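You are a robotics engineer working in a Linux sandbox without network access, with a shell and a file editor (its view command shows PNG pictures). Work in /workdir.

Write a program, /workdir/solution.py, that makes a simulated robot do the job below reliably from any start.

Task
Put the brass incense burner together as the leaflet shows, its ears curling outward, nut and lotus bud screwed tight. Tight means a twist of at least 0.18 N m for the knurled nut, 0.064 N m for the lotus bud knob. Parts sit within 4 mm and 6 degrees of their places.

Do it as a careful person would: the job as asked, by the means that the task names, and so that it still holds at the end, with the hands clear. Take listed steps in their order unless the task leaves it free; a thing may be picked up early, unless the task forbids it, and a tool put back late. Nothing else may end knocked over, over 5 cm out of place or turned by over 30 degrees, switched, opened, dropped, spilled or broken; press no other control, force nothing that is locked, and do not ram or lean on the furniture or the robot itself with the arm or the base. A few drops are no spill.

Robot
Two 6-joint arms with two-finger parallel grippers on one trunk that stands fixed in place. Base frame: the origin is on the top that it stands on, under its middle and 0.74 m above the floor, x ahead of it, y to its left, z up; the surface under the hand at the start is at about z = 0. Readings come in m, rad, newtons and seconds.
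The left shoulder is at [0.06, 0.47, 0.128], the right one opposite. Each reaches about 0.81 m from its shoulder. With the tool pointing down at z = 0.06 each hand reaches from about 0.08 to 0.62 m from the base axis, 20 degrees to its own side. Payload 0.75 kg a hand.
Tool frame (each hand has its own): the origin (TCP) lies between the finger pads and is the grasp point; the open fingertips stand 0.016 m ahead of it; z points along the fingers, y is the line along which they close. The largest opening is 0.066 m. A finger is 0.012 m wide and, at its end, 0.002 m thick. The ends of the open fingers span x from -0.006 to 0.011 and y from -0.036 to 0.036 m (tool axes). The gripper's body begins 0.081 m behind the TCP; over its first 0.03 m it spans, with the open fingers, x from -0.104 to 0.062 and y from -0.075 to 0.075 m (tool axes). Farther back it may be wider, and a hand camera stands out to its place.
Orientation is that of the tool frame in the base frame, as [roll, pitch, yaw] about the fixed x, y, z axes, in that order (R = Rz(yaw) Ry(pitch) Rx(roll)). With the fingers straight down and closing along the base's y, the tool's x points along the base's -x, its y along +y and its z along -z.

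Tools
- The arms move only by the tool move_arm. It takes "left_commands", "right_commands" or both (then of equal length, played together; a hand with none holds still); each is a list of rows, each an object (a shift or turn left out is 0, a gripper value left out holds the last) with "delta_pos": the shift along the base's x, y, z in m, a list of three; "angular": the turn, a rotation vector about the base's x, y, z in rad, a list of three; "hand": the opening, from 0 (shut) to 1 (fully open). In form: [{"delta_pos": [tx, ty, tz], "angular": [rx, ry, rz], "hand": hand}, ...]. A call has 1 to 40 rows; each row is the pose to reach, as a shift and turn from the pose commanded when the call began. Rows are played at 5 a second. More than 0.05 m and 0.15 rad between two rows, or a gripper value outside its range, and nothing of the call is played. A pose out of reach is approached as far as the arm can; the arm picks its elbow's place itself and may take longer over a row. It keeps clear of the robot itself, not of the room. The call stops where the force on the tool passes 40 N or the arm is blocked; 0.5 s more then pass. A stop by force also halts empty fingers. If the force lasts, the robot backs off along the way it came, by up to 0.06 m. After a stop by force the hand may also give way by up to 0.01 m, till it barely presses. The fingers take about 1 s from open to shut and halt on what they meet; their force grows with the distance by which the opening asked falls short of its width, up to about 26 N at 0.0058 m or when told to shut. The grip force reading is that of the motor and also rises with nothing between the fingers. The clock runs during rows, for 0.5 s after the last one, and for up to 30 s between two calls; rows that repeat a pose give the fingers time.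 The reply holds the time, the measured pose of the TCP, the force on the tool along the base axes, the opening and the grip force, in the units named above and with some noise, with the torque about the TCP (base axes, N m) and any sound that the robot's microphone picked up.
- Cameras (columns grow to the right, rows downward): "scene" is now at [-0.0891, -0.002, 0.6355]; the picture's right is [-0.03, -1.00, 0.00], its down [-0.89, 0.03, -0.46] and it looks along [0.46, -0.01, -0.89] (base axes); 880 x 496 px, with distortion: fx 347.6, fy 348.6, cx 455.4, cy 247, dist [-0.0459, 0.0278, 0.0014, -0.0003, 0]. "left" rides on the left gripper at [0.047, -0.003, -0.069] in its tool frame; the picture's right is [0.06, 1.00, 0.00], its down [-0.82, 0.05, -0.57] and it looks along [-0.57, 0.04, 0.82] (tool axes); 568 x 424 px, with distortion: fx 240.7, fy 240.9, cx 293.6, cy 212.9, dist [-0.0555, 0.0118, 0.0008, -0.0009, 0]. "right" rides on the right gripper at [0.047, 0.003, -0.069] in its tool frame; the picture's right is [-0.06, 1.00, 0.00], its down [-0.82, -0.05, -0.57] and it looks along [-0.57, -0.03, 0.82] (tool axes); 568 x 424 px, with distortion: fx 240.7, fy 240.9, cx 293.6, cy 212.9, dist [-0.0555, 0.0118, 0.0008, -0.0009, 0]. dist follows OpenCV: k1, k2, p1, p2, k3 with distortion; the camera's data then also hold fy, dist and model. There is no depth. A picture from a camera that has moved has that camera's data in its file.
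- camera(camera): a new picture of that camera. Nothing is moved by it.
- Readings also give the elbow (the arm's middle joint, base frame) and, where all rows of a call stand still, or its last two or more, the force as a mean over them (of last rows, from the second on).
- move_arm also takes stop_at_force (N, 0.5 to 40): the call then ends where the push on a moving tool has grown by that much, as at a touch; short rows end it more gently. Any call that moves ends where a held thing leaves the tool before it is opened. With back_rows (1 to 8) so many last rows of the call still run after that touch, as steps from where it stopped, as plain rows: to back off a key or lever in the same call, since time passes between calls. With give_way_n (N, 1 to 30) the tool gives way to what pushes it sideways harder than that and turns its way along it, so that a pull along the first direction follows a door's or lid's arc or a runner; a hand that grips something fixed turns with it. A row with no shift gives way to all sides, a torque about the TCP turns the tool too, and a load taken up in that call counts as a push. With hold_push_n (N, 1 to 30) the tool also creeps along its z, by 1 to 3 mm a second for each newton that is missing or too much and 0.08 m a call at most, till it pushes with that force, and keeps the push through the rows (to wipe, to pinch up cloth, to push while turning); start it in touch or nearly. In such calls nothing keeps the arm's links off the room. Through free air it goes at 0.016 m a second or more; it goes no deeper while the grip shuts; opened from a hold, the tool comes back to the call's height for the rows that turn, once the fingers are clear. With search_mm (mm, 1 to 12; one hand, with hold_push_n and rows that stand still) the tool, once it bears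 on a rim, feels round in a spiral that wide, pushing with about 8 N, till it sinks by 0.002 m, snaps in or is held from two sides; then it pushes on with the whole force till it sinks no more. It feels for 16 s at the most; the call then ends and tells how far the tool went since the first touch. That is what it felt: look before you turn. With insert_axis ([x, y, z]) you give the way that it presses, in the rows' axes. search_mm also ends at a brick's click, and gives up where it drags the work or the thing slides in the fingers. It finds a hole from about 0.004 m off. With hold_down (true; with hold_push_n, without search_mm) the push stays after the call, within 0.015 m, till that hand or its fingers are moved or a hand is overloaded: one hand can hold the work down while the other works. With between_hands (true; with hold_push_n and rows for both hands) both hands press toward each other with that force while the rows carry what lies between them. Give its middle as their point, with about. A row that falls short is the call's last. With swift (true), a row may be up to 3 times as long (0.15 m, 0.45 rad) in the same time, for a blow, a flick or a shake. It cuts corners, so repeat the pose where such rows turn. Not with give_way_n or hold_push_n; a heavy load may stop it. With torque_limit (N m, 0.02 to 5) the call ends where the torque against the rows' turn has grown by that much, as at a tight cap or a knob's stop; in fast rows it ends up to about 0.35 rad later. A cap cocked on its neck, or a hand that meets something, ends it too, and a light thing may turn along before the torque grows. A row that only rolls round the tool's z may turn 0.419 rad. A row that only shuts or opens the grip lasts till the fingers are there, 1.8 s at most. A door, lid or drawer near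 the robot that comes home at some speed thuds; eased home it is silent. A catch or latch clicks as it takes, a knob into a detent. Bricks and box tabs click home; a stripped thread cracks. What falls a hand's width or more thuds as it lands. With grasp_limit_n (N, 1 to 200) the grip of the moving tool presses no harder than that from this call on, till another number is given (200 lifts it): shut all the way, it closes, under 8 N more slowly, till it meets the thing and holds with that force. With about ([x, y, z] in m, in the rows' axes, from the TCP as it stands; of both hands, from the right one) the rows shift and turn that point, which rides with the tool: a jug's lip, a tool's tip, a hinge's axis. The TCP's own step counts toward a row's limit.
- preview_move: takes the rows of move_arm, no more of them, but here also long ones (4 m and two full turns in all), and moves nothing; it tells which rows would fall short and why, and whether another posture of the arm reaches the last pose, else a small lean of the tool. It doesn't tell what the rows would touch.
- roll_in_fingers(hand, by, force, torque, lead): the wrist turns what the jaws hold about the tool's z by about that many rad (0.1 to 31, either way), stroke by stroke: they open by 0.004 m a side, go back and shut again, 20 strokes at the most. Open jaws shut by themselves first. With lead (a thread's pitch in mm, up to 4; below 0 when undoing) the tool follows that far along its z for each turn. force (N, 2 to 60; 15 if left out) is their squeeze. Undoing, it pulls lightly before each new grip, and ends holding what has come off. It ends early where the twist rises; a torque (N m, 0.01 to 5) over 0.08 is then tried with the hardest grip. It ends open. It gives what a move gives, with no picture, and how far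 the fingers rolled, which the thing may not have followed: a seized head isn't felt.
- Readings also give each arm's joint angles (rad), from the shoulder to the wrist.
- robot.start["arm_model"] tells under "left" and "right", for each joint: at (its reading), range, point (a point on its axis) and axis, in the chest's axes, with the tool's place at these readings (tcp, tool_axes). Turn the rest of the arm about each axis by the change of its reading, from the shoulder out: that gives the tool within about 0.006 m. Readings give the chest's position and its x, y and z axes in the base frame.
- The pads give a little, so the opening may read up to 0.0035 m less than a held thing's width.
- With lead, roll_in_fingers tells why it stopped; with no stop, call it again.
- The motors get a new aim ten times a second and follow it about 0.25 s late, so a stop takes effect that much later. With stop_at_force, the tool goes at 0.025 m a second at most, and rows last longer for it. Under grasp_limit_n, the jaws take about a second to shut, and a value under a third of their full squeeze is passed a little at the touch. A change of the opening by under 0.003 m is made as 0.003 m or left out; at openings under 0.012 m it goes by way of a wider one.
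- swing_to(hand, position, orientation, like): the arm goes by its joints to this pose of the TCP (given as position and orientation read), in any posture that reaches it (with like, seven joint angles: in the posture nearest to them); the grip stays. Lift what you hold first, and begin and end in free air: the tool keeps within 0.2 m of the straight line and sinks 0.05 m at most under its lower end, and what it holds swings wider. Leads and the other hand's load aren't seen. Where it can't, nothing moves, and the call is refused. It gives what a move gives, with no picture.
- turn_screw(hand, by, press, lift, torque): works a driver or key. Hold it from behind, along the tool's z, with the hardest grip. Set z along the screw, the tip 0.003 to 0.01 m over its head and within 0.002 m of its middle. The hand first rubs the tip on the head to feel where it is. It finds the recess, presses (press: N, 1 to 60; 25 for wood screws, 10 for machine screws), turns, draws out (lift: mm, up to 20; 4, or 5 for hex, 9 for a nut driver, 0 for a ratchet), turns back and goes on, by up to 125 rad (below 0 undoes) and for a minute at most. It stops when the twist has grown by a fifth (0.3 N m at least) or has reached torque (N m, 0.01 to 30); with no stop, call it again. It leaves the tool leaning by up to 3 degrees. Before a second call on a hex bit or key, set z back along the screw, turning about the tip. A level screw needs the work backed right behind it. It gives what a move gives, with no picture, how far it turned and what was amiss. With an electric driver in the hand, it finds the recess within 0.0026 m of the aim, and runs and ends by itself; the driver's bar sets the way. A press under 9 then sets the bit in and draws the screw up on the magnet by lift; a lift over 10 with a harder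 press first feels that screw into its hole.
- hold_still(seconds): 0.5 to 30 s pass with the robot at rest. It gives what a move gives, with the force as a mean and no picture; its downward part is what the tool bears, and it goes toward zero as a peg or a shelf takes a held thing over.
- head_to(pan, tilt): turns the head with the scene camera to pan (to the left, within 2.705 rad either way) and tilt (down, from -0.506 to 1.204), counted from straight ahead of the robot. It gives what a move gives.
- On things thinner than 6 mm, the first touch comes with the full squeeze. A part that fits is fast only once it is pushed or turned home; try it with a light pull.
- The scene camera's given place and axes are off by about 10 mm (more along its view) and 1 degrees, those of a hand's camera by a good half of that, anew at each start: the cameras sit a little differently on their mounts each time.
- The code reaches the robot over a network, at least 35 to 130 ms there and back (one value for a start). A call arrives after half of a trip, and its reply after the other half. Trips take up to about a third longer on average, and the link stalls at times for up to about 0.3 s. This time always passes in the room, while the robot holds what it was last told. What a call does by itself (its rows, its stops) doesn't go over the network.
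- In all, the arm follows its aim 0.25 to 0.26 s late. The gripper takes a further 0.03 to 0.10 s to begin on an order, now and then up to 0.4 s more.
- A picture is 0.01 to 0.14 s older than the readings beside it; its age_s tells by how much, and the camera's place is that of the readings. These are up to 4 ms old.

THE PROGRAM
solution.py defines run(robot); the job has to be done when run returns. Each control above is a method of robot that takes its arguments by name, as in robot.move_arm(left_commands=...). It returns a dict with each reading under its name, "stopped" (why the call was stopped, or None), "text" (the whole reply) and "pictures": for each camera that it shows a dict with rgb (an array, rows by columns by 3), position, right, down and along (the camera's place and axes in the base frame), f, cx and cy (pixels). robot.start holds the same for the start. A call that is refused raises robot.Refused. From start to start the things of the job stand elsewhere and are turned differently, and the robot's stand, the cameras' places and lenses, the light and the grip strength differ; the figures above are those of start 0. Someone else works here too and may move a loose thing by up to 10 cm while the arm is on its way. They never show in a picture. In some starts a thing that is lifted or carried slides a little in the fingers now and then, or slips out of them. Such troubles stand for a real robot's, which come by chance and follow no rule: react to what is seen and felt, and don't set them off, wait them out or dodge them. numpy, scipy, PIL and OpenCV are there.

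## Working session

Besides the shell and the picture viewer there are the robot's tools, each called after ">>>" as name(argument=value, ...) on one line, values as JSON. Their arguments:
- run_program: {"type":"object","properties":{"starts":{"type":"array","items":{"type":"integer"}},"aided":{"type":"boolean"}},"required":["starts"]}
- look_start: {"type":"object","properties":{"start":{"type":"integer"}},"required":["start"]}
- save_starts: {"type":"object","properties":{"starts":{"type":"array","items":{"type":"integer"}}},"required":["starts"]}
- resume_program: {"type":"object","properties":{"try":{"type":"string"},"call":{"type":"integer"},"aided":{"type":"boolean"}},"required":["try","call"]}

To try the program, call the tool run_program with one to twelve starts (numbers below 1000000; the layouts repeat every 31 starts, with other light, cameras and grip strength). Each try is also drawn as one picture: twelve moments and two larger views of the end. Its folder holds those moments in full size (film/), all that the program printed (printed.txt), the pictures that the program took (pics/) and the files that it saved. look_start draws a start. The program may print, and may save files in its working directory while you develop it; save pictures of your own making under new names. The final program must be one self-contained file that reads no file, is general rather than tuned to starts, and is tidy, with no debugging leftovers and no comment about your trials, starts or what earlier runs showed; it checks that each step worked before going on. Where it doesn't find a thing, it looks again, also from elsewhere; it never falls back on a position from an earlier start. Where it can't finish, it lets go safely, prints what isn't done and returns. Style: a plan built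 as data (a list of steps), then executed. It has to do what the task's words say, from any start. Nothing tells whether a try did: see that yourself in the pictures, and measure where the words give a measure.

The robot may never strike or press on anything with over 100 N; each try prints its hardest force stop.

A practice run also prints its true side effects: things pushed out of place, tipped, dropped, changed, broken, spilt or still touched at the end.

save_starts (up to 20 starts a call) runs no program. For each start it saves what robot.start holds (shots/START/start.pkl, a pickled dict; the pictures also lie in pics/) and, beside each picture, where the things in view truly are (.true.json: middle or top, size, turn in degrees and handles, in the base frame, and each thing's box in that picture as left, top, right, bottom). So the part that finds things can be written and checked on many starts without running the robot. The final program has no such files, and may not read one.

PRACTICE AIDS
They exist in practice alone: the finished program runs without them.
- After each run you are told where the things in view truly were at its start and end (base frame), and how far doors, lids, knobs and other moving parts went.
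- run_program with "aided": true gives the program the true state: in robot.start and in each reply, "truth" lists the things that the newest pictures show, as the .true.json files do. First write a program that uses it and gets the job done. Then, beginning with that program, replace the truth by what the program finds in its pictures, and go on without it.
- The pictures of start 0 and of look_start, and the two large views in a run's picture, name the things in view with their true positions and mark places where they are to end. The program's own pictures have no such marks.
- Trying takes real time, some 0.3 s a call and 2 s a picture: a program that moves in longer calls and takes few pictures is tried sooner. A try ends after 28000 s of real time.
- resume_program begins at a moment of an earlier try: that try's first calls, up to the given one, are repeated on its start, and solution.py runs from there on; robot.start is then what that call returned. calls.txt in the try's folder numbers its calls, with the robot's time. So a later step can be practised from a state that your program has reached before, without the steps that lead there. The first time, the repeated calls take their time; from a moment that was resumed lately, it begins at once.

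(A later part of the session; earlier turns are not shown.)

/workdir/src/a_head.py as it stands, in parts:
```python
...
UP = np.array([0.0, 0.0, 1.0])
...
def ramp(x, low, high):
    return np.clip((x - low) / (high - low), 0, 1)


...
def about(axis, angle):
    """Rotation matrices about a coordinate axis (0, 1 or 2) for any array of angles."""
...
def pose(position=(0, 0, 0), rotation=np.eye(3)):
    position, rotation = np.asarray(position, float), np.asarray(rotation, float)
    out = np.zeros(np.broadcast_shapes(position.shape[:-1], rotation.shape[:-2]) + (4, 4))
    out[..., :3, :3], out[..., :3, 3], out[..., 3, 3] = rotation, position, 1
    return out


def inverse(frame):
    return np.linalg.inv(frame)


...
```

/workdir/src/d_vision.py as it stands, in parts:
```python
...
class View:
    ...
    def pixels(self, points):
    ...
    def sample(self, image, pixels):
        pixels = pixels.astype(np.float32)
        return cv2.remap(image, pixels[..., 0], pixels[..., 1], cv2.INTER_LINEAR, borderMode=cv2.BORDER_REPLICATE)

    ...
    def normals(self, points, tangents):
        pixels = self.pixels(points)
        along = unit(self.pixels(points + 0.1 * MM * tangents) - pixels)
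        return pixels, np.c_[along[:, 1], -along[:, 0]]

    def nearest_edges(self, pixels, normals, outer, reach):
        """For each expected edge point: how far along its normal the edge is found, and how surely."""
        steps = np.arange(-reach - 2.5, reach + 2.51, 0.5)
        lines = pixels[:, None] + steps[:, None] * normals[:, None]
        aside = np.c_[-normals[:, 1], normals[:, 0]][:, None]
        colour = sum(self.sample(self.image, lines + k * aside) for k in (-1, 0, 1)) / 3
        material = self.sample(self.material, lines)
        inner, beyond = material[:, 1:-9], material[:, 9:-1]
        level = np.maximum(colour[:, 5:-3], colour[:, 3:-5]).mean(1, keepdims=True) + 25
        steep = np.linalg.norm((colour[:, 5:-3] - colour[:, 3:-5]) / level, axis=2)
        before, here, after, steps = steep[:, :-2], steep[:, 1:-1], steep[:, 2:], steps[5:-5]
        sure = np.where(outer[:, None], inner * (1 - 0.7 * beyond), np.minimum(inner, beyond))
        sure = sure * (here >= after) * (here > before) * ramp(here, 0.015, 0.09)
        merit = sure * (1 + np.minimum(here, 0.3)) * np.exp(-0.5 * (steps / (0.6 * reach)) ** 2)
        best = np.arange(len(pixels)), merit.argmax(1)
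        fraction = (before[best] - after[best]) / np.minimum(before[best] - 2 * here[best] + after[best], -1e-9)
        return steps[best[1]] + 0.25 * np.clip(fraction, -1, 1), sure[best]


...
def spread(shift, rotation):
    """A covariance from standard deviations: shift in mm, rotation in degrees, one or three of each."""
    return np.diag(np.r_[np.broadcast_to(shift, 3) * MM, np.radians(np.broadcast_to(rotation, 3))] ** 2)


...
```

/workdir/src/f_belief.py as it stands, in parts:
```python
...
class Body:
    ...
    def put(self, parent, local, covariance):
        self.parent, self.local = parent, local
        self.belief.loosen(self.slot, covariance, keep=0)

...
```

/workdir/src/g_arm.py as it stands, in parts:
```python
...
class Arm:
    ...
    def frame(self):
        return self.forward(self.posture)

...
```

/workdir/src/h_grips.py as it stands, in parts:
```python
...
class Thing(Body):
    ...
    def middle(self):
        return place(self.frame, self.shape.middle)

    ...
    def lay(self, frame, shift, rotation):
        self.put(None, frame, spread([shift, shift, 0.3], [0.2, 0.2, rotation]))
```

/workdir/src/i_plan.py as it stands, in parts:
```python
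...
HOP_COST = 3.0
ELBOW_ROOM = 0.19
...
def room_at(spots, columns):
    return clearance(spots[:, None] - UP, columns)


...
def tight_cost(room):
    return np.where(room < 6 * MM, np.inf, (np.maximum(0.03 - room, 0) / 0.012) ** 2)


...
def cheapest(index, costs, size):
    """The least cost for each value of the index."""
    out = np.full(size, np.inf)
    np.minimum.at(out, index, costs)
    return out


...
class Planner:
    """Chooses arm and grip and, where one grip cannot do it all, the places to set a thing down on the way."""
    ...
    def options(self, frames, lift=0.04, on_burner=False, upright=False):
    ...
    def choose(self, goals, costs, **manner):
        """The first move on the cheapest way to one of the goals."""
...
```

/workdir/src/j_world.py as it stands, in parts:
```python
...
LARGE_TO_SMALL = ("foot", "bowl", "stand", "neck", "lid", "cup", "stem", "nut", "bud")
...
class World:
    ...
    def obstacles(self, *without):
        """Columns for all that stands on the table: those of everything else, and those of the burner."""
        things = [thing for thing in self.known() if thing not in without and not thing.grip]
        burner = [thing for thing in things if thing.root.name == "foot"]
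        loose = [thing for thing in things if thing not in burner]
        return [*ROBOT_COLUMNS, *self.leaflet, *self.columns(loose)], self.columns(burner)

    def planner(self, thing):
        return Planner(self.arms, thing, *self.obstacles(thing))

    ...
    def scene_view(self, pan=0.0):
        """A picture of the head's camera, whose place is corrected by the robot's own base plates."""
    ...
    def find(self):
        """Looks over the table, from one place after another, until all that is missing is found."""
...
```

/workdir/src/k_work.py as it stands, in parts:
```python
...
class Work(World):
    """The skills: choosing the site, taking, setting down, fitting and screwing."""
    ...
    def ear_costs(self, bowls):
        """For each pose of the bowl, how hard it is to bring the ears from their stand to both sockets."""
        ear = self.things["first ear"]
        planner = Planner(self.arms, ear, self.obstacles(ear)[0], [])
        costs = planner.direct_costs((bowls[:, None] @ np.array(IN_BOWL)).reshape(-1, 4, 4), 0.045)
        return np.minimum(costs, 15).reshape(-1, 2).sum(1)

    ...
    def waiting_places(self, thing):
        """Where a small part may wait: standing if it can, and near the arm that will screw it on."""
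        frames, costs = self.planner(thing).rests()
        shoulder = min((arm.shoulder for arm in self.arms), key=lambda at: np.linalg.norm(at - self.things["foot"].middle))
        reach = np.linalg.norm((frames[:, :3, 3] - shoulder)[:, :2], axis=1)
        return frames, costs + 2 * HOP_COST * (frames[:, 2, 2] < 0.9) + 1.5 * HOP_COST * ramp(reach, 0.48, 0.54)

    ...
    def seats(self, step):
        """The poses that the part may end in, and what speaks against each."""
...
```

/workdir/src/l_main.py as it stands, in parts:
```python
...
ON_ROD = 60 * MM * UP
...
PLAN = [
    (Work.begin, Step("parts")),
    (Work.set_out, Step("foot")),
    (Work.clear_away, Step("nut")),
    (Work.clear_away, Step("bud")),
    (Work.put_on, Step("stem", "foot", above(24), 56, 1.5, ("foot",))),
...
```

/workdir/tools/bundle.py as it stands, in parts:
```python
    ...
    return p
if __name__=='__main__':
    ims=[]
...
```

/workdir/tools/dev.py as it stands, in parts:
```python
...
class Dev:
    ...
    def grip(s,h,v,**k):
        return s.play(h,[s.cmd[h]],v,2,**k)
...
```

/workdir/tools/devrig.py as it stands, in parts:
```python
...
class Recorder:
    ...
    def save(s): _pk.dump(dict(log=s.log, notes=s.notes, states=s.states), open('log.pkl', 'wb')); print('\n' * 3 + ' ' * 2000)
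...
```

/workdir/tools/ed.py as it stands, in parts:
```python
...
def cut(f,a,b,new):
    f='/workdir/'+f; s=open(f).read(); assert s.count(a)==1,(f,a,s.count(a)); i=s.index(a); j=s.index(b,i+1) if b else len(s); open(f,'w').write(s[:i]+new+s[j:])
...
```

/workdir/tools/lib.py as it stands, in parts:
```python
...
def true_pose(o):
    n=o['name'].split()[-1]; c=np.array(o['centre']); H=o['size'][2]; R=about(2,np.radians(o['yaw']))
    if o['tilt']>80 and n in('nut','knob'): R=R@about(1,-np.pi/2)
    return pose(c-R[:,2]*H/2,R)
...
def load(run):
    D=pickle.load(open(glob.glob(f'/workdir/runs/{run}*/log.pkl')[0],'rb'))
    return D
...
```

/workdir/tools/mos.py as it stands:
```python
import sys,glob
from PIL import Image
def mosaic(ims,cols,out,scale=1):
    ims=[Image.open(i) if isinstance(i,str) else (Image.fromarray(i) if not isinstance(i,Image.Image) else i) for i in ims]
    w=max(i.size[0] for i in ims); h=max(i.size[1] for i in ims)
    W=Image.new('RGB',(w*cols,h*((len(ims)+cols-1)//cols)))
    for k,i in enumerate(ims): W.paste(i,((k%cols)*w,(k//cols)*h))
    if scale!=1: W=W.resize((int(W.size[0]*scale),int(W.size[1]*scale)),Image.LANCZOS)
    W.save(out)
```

```bash
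cd /workdir; sed -n 296,326p src/k_work.py; cat tools/ed.py; cat tools/lib.py; cat tools/plansim.py; ls runs | tail -12
```

```text
    def stroke(self, arm, step, to, push, row=0.4, limit=None):
        """Presses on a gripped part, turns it along its thread and lets go. Tells whether it met the torque limit."""
        thing, start, width = self.things[step.part], arm.reading[5], arm.width
        pressing = {"hold_push_n": push} if push else {}
        if push:
            arm.send([arm.command] * (2 + push), **pressing)
        arm.twist(to, row, torque_limit=limit or 0.04 + 0.4 * step.torque, **pressing)
        met = "torque" in (arm.reply["stopped"] or "") and abs(arm.width - width) < 1.8 * MM
        thing.local = shifted(thing.local, -THREAD_PITCH * UP * (arm.reading[5] - start) / (2 * np.pi))
        arm.restate()
        arm.open_to(SCREW_OPENING)
        return met

    def regrip(self, arm, step, angle, squeeze):
        """Turns the open hand back, looks, and takes the part again. Returns how far it still stands out."""
        thing, marks = self.things[step.part], [self.things[name] for name in step.marks]
        arm.twist(angle)
        self.belief.loosen(thing.root.slot, spread([1, 1, 0], [0, 0, 5]))
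        self.belief.loosen(thing.slot, spread([0, 0, 0.7], 0))
        self.look(arm, *marks, thing)
        tool = thing.parent.frame @ pose(thing.local[:3, 3]) @ thing.kind.grips[0].frame
        tool = tool @ pose(rotation=about(2, heading(inverse(tool) @ arm.frame)))
        if np.linalg.norm((arm.frame - tool)[:3, 3] * [1, 1, 0.4]) > 1.2 * MM:
            arm.settle(tool, 1.2 * MM)
            arm.ease()
        arm.open_to(0, grasp_limit_n=squeeze)
        if abs(arm.width - thing.kind.grips[0].width) > 0.005:
            thing.seated = False
            raise self.lose(thing)
        return (thing.local - step.seats[0])[2, 3]
def sub(f,a,b):
    f='/workdir/'+f; s=open(f).read(); assert s.count(a)==1,(f,a,s.count(a)); open(f,'w').write(s.replace(a,b))
def cut(f,a,b,new):
    f='/workdir/'+f; s=open(f).read(); assert s.count(a)==1,(f,a,s.count(a)); i=s.index(a); j=s.index(b,i+1) if b else len(s); open(f,'w').write(s[:i]+new+s[j:])
A,B,C,V,S,F,G,H,P,J,K,L=['src/'+n+'.py' for n in 'a_head b_shapes c_parts d_vision e_survey f_belief g_arm h_grips i_plan j_world k_work l_main'.split()]; DEV='tools/devrig.py'
import glob,pickle,sys,json,time
sys.path.insert(0,'/workdir/tools')
for f in sorted(glob.glob('/workdir/src/[a-y]_*.py')): exec(compile(open(f).read(),f,'exec'))
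from mos import mosaic
from scipy.spatial.transform import Rotation as Rot
np.set_printoptions(precision=2,suppress=True,linewidth=200)
def tcp_of(r,h): return pose(r[h+'_position'],Rot.from_euler('xyz',r[h+'_orientation']).as_matrix())
def true_pose(o):
    n=o['name'].split()[-1]; c=np.array(o['centre']); H=o['size'][2]; R=about(2,np.radians(o['yaw']))
    if o['tilt']>80 and n in('nut','knob'): R=R@about(1,-np.pi/2)
    return pose(c-R[:,2]*H/2,R)
def draw(v,uvs,zoom=3,pad=14,box=None,text=None,flip=True,gamma=.8):
    A=np.concatenate(uvs)
    x0,y0=np.clip(A.min(0)-pad,0,v.size-20).astype(int); x1,y1=np.clip(A.max(0)+pad,[x0+20,y0+20],v.size).astype(int)
    if box: x0,y0,x1,y1=box
    if zoom>20: zoom=zoom/max(x1-x0,y1-y0)
    im=cv2.resize((255*(v.rgb[y0:y1,x0:x1]/255.)**gamma).astype(np.uint8),None,fx=zoom,fy=zoom,interpolation=cv2.INTER_CUBIC)
    for uv,col in zip(uvs,[(0,255,255),(255,0,255),(255,255,255),(255,0,0),(0,0,255)]*9):
        for u in uv:
            if abs(u).max()<3000: cv2.circle(im,tuple((((u-[x0,y0]+.5)*zoom-.5)*16).round().astype(int).tolist()),16,col,-1,cv2.LINE_AA,4)
    if flip: im=im[::-1,::-1].copy()
    if text: cv2.putText(im,text,(2,12),0,.42,(255,255,255))
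    return im
def dots(f):
    X,T,o=f.edges(f.frame); uv=f.view.pixels(place(f.frame,X)); k=f.view.is_open(uv)>0
    return [uv[o&k],uv[~o&k]] if k.any() else [uv]
def finger_hulls(w):
    P=np.array([(8.7,-.3,16.5),(-.8,-.85,15.2),(-17,3.55,-30),(17,18,-25),(22,28,-50),(-25,6,-55),(-25,30,-55)])*MM+[0,w/2,0]
    return [P*[1,s,1] for s in(1,-1)]
def load(run):
    D=pickle.load(open(glob.glob(f'/workdir/runs/{run}*/log.pkl')[0],'rb'))
    return D
def pic_of(r,c=None):
    p=r['pictures'][c or list(r['pictures'])[0]]
    return p if p.get('rgb') is not None else dict(p,rgb=cv2.imdecode(p['png'],1)[...,::-1].copy())
def scatter(x,y,c=None,title='',size=(250,230)):
    im=np.full((size[1],size[0],3),255,np.uint8); x,y=np.asarray(x,float),np.asarray(y,float)
    c=np.zeros(len(x)) if c is None else np.asarray(c,float); col=cv2.applyColorMap((255*(c-c.min())/(np.ptp(c)+1e-9)).astype(np.uint8),cv2.COLORMAP_JET)[:,0]
    f=lambda v,V,n:int(8+(n-30)*(v-V.min())/(np.ptp(V)+1e-9))
    cv2.line(im,(f(0,x,size[0]),0),(f(0,x,size[0]),999),(200,200,200)); cv2.line(im,(0,size[1]-f(0,y,size[1])),(999,size[1]-f(0,y,size[1])),(200,200,200))
    for a,b,k in zip(x,y,col): cv2.circle(im,(f(a,x,size[0]),size[1]-f(b,y,size[1])),2,k.tolist(),-1)
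    cv2.putText(im,'%s x%.3g:%.3g y%.3g:%.3g'%(title,x.min(),x.max(),y.min(),y.max()),(1,10),0,.36,(0,0,0)); cv2.rectangle(im,(0,0),(size[0]-1,size[1]-1),0)
    return im
def state_of(run,tag):
    D=load(run); g=dict(globals()); exec(open('/workdir/tools/devrig.py').read(),g)
    class R: start=D['log'][0][2]
    return g['restore'](R,D['states'][tag][1]),D
import sys; sys.path.insert(0,'/workdir/tools')
from lib import *
class R:
    def __init__(s,st): s.start=st
    def camera(s,camera): return dict(pictures=s.start['pictures'])
def desc(m):
    T=m.start@m.grip.frame; E=m.end@m.grip.frame
    return '%s%+.0f'%(m.arm.side[0],np.degrees(np.arcsin(-T[2,0])))
for s in eval(sys.argv[1]):
    st=pickle.load(open(f'/workdir/shots/{s}/start.pkl','rb')); w=Work(R(st)); t=time.time()
    w.viewpoints=lambda:[w.scene_view()]
    T=json.load(open(f'/workdir/shots/{s}/pics/000_scene.true.json'))['things']
    P={o['name'].split()[-1].replace('knob','bud'):o for o in T}
    w.find([w.things[n] for n in LARGE_TO_SMALL])
    for n in LARGE_TO_SMALL: w.things[n].lay(true_pose(P[n]),1,1)
    out=[]
    for act,step in PLAN:
        th=w.things[step.part]; hops=[]
        try:
            if step.part=='foot':
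                sites,costs=w.sites(); hops.append('site %.1f->%.1f %s'%(costs[0],costs.min(),(sites[costs.argmin()]-sites[0])[:2,3]))
                if costs.argmin()==0: out.append(hops[0]); continue
                goals=lambda:(sites[1:],costs[1:]); manner={}
            elif not step.support:
                if np.linalg.norm((th.middle - w.things["foot"].middle)[:2]) > ELBOW_ROOM - 0.02: continue
                goals=lambda:w.waiting_places(th); manner={}; hops.append('*')
            else: goals=lambda:w.seats(step); manner=dict(lift=step.lift,on_burner=True,upright=bool(step.torque))
            for k in range(5):
                m=w.planner(th).choose(*goals(),**manner); hops.append(desc(m)+('(%.0f)'%m.cost if k==0 else ''))
                if m.final: break
                th.lay(m.end,1,1)
            if step.support: sp=w.things[step.support]; th.put(sp,inverse(sp.frame)@m.end,spread(1,1))
            else: th.lay(m.end,1,1)
        except Trouble as e:
            hops.append('FAIL')
            if step.support: sp=w.things[step.support]; th.put(sp,step.seats[-1 if 'sec' in step.part else 0],spread(1,1))
        out.append(step.part.split()[-1]+':'+','.join(hops))
    print(s,' '.join(out),'%.0fs'%(time.time()-t),flush=True)
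018_start0
019_start0
020_start1
020_start2
020_start3
020_start4
021_start1
021_start2
021_start5
021_start6
021_start7
021_start8
```

View /workdir/start0/pics/000_scene.png

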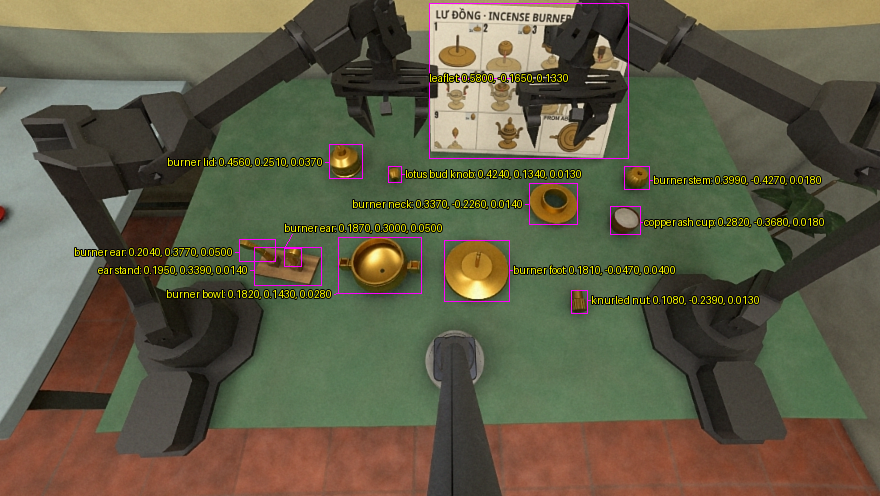

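```bash
cd /workdir/tools; python - <<'E'
from ed import *
cut(V,'        aside = np.c_[-normals[:, 1], normals[:, 0]][:, None]\n','        merit = sure *','''        aside = np.c_[-normals[:, 1], normals[:, 0]][:, None]
        left, centre, right = (self.sample(self.image, lines + k * aside) for k in (-1.5, 0, 1.5))
        colour, material = (left + centre + right) / 3, self.sample(self.material, lines)
        inner, beyond = material[:, 1:-9], material[:, 9:-1]
        level = np.maximum(colour[:, 5:-3], colour[:, 3:-5]).mean(1, keepdims=True) + 25
        steep = np.linalg.norm((colour[:, 5:-3] - colour[:, 3:-5]) / level, axis=2)
        askew = np.linalg.norm((left - right)[:, 5:-5] / level, axis=2) / 3
        before, here, after, steps = steep[:, :-2], steep[:, 1:-1], steep[:, 2:], steps[5:-5]
        sure = np.where(outer[:, None], (0.4 + 0.6 * inner) * (1 - 0.7 * beyond), 0.4 + 0.6 * np.maximum(inner, beyond))
        sure = sure * (here >= after) * (here > before) * ramp(here, 0.015, 0.09) * ramp(askew / (here + 1e-6), 0.6, 0.25)
''')
E
cat > plansim.py <<'E'
import sys; sys.path.insert(0,'/workdir/tools')
from lib import *
class R:
    def __init__(s,st): s.start=st
    def camera(s,camera): return dict(pictures=s.start['pictures'])
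def desc(m):
    T=m.start@m.grip.frame; E=m.end@m.grip.frame
    return '%s%+.0f'%(m.arm.side[0],np.degrees(np.arcsin(-T[2,0])))
def world(s):
    st=pickle.load(open(f'/workdir/shots/{s}/start.pkl','rb')); w=Work(R(st))
    w.viewpoints=lambda:[w.scene_view()]
    T=json.load(open(f'/workdir/shots/{s}/pics/000_scene.true.json'))['things']
    P={o['name'].split()[-1].replace('knob','bud'):o for o in T}
    w.missing=[w.things[n] for n in LARGE_TO_SMALL]
    try: w.find()
    except Trouble: pass
    for n in LARGE_TO_SMALL: w.things[n].lay(true_pose(P[n]),1,1)
    return w
def sim(s):
    w=world(s); t=time.time(); out=[]
    for act,step in PLAN[1:]:
        th=w.things[step.part]; hops=[]
        try:
            if step.part=='foot':
                sites,costs=w.sites(); out.append('site %s %.1f->%.1f %s'%(sites[0][:2,3],costs[0],costs.min(),(sites[costs.argmin()]-sites[0])[:2,3]))
                th.lay(sites[costs.argmin()],1,1); continue
            elif not step.support:
                if np.linalg.norm((th.middle - w.things["foot"].middle)[:2]) > ELBOW_ROOM - 0.02: continue
                goals=lambda:w.waiting_places(th); manner={}; hops.append('*')
            else: goals=lambda:w.seats(step); manner=dict(lift=step.lift,on_burner=True,upright=bool(step.torque))
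            for k in range(5):
                m=w.planner(th).choose(*goals(),**manner); hops.append(desc(m)+('(%.0f)'%m.cost if k==0 else ''))
                if m.final: break
                th.lay(m.end,1,1)
            if step.support: sp=w.things[step.support]; th.put(sp,inverse(sp.frame)@m.end,spread(1,1))
            else: th.lay(m.end,1,1)
        except Trouble as e:
            hops.append('FAIL')
            if step.support: sp=w.things[step.support]; th.put(sp,step.seats[-1 if 'sec' in step.part else 0],spread(1,1))
        out.append(step.part.split()[-1]+':'+','.join(hops))
    print(s,' '.join(out),'%.0fs'%(time.time()-t),flush=True)
if __name__=='__main__':
    for s in eval(sys.argv[1]): sim(s)
E
cat > /tmp/sites.py <<'E'
import sys; sys.path.insert(0,'/workdir/tools')
from plansim import *
for s in eval(sys.argv[1]):
    w=world(s); sites,costs=w.sites(); f=w.things['foot']
    bowls = pose(sites[:1,:3,3] + ON_ROD[2] * UP)[:, None] @ pose(rotation=about(2, np.arange(12) * np.pi / 12))
    print(s,'foot',f.middle[:2],'stand',w.things['stand'].middle[:2],'ear %.1f'%w.ear_costs(bowls.reshape(-1,4,4)).min(),'cost %.1f->%.1f'%(costs[0],costs.min()),(sites[costs.argmin()]-sites[0])[:2,3],flush=True)
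E
export OMP_NUM_THREADS=1; (python /tmp/sites.py 'range(0,31,2)' > /tmp/a.txt & python /tmp/sites.py 'range(1,31,2)' > /tmp/b.txt; wait); sort -n /tmp/a.txt /tmp/b.txt
```

```text
0 foot [ 0.18 -0.05] stand [0.2  0.34] ear 5.6 cost 5.6->5.6 [0. 0.]
1 foot [0.23 0.05] stand [ 0.36 -0.36] ear 6.2 cost 6.2->6.2 [0. 0.]
2 foot [0.21 0.1 ] stand [ 0.28 -0.28] ear 17.5 cost 17.7->10.2 [-0.01 -0.05]
3 foot [ 0.29 -0.05] stand [0.31 0.2 ] ear 6.6 cost 6.9->6.9 [0. 0.]
4 foot [ 0.16 -0.04] stand [0.2  0.36] ear 5.7 cost 6.5->6.5 [0. 0.]
5 foot [ 0.28 -0.04] stand [0.11 0.27] ear 7.0 cost 7.2->7.2 [0. 0.]
6 foot [ 0.18 -0.09] stand [0.32 0.37] ear 6.8 cost 7.0->7.0 [0. 0.]
7 foot [ 0.27 -0.08] stand [0.24 0.34] ear 7.4 cost 7.8->7.8 [0. 0.]
8 foot [ 0.41 -0.14] stand [0.24 0.22] ear 18.9 cost 19.5->10.1 [-0.06  0.24]
9 foot [0.24 0.04] stand [ 0.17 -0.34] ear 6.5 cost 6.5->6.5 [0. 0.]
10 foot [ 0.24 -0.05] stand [0.25 0.43] ear 6.8 cost 6.8->6.8 [0. 0.]
11 foot [ 0.38 -0.05] stand [0.15 0.2 ] ear 6.7 cost 46.8->11.2 [-0.38  0.3 ]
12 foot [0.19 0.05] stand [ 0.2  -0.36] ear 5.9 cost 6.1->6.1 [0. 0.]
13 foot [ 0.28 -0.04] stand [0.25 0.24] ear 6.5 cost 7.0->7.0 [0. 0.]
14 foot [0.13 0.05] stand [ 0.29 -0.41] ear 6.0 cost 9.7->9.7 [0. 0.]
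15 foot [0.22 0.12] stand [0.32 0.41] ear 4.3 cost 4.3->4.3 [0. 0.]
16 foot [0.26 0.07] stand [ 0.27 -0.34] ear 7.2 cost 7.3->7.3 [0. 0.]
17 foot [0.32 0.06] stand [0.34 0.42] ear 4.3 cost 5.0->5.0 [0. 0.]
18 foot [0.25 0.11] stand [0.29 0.48] ear 4.4 cost 4.4->4.4 [0. 0.]
19 foot [0.27 0.04] stand [0.18 0.37] ear 4.8 cost 5.1->5.1 [0. 0.]
20 foot [0.14 0.01] stand [0.31 0.36] ear 5.1 cost 8.6->8.6 [0. 0.]
21 foot [0.15 0.1 ] stand [ 0.25 -0.36] ear 7.4 cost 7.5->7.5 [0. 0.]
22 foot [ 0.27 -0.11] stand [0.22 0.33] ear 17.7 cost 17.8->9.8 [-0.07  0.13]
23 foot [0.28 0.13] stand [ 0.23 -0.35] ear 17.9 cost 18.0->10.3 [ 0.07 -0.25]
24 foot [0.2  0.02] stand [0.21 0.46] ear 5.2 cost 5.4->5.4 [0. 0.]
25 foot [ 0.15 -0.02] stand [0.2  0.36] ear 5.6 cost 7.4->7.4 [0. 0.]
26 foot [0.24 0.06] stand [ 0.24 -0.3 ] ear 6.6 cost 6.7->6.7 [0. 0.]
27 foot [ 0.2  -0.07] stand [0.24 0.33] ear 6.7 cost 6.7->6.7 [0. 0.]
28 foot [ 0.3  -0.07] stand [0.25 0.38] ear 17.5 cost 17.6->10.6 [-0.18  0.3 ]
29 foot [ 0.16 -0.05] stand [0.22 0.44] ear 6.1 cost 6.7->6.7 [0. 0.]
30 foot [ 0.14 -0.23] stand [ 0.36 -0.26] ear 4.4 cost 4.4->4.4 [0. 0.]
```

```bash
cd /workdir/tools; cat > /tmp/sites.py <<'E'
import sys; sys.path.insert(0,'/workdir/tools')
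from plansim import *
def sites(self):
    foot, bud = self.things["foot"], self.things["bud"]
    loose = self.obstacles(foot)[0]
    rays = foot.frame[:3, 3] + about(2, np.arange(36) * np.pi / 18)[:, None, :, 0] * np.arange(0.015, 0.3, 0.015)[:, None]
    room = np.minimum.accumulate(room_at(rays.reshape(-1, 3), loose).reshape(36, -1), 1)
    spots = np.r_[foot.frame[None, :3, 3], rays[room > 0.072]]
    room = np.r_[1, room[room > 0.072]]
    bowls = pose(spots + ON_ROD[2] * UP)[:, None] @ pose(rotation=about(2, np.arange(6) * np.pi / 6))
    ear = self.ear_costs(bowls.reshape(-1, 4, 4)).reshape(len(spots), -1).min(1)
    tops = Planner(self.arms, bud, loose, []).options(pose(spots + 0.18 * UP), 0.03, upright=True)
    top = np.minimum(cheapest(tops.state, tops.cost, len(spots)), 10)
    costs = ear + 4 * top
    costs += 100 * np.maximum(0.13 - room_at(spots, [column for column in loose if column[3] > 0.2]), 0)
    for name in ("lid", "cup", "neck", "stand"):
        costs += 30 * np.maximum(0.16 - np.linalg.norm((spots - self.things[name].middle)[:, :2], axis=1), 0)
    costs[1:] += tight_cost(room[1:] - 0.06) + 1.5 * HOP_COST + 10 * np.linalg.norm(spots[1:] - spots[0], axis=1)
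    return spots, costs, ear, top, room
ims=[]
for s in eval(sys.argv[1]):
    w=world(s); spots,costs,ear,top,room=sites(w); f=w.things['foot']; k=costs.argmin()
    print(s,'foot',f.middle[:2],'n',len(spots),'cost %.1f->%.1f'%(costs[0],costs.min()),'ear %.1f top %.1f room %.0f'%(ear[k],top[k],(room[k]-.066)*1e3),(spots[k]-spots[0])[:2],'dist',[round(np.linalg.norm((spots[k]-a.shoulder)[:2]),3) for a in w.arms],flush=True)
    v=w.scene_view(); im=v.rgb.copy()
    for p,c in zip(v.pixels(spots),costs): cv2.circle(im,tuple(p.astype(int).tolist()),1,(0,255,0) if c<16 else (255,0,0),-1)
    ims.append(im[90:400,180:720])
from PIL import Image
Image.fromarray(np.concatenate([np.concatenate(ims[i:i+2],1) for i in range(0,len(ims),2)])).save('/tmp/o.png')
E
export OMP_NUM_THREADS=1; python /tmp/sites.py '[2,8,11,22,23,28]'
```

```text
2 foot [0.21 0.1 ] n 296 cost 17.7->10.4 ear 4.8 top 0.0 room 18 [ 0.   -0.07] dist [np.float64(0.467), np.float64(0.522)]
8 foot [ 0.41 -0.14] n 283 cost 19.5->11.2 ear 4.2 top 0.0 room 29 [-0.08  0.23] dist [np.float64(0.471), np.float64(0.615)]
11 foot [ 0.38 -0.05] n 240 cost 46.8->11.9 ear 6.8 top 0.0 room 42 [-0.05 -0.04] dist [np.float64(0.628), np.float64(0.469)]
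22 foot [ 0.27 -0.11] n 235 cost 17.8->10.5 ear 4.4 top 0.0 room 25 [-0.05  0.14] dist [np.float64(0.467), np.float64(0.527)]
23 foot [0.28 0.13] n 423 cost 18.0->11.2 ear 5.5 top 0.0 room 22 [-0.08 -0.09] dist [np.float64(0.456), np.float64(0.528)]
28 foot [ 0.3  -0.07] n 238 cost 17.6->11.5 ear 6.0 top 0.0 room 17 [-0.07  0.03] dist [np.float64(0.544), np.float64(0.459)]
```

View /tmp/o.png

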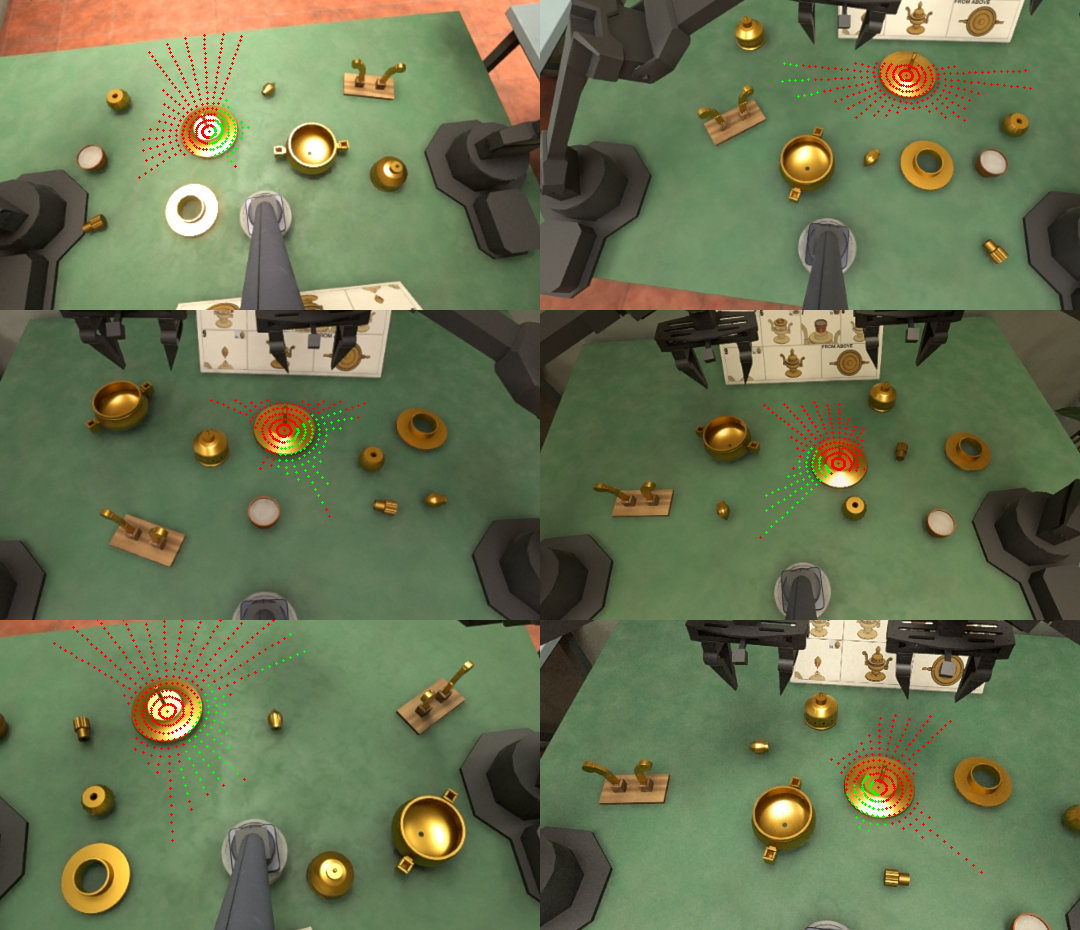

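```bash
cd /workdir; for d in runs/020* runs/021*; do echo $d; grep -E "JUMP|== mark|TAKE" $d/printed.txt | grep -B2 JUMP | cut -c1-130 | head -8; done
```

```text
runs/020_start1
runs/020_start2
[9 8s] == mark set_out foot
[10 8s] TAKE foot left pitch 0 cost 9.8 final
[10 21s] JUMP foot [0.213, 0.104, 0.04] [0.172, 0.058, 0.04] tilt 0
[12 23s] JUMP foot [0.171, 0.057, 0.04] [0.156, 0.04, 0.04] tilt 0
[22 36s] JUMP bowl [0.131, -0.112, 0.028] [0.129, -0.124, 0.028] tilt 0
runs/020_start3
[453 655s] TAKE bud right pitch 50 cost 6.8 relay
[472 685s] TAKE bud right pitch -39 cost 6.9 relay
[484 720s] JUMP leaflet [0.592, -0.152, 0.133] [0.608, -0.152, 0.133] tilt 0
[486 721s] JUMP leaflet [0.608, -0.152, 0.133] [0.621, -0.148, 0.133] tilt 0
runs/020_start4
[74 115s] == mark put_on nut
[78 126s] TAKE nut right pitch -0 cost 11.6 relay
[78 132s] JUMP nut [0.33, 0.016, 0.013] [0.28, 0.051, 0.013] tilt 90
runs/021_start1
[41 72s] == mark clear_away bud
[45 82s] TAKE bud left pitch -33 cost 6.8 final
[46 98s] JUMP stem [0.338, 0.167, 0.018] [0.393, 0.197, 0.018] tilt 0
runs/021_start2
runs/021_start5
runs/021_start6
runs/021_start7
runs/021_start8
```

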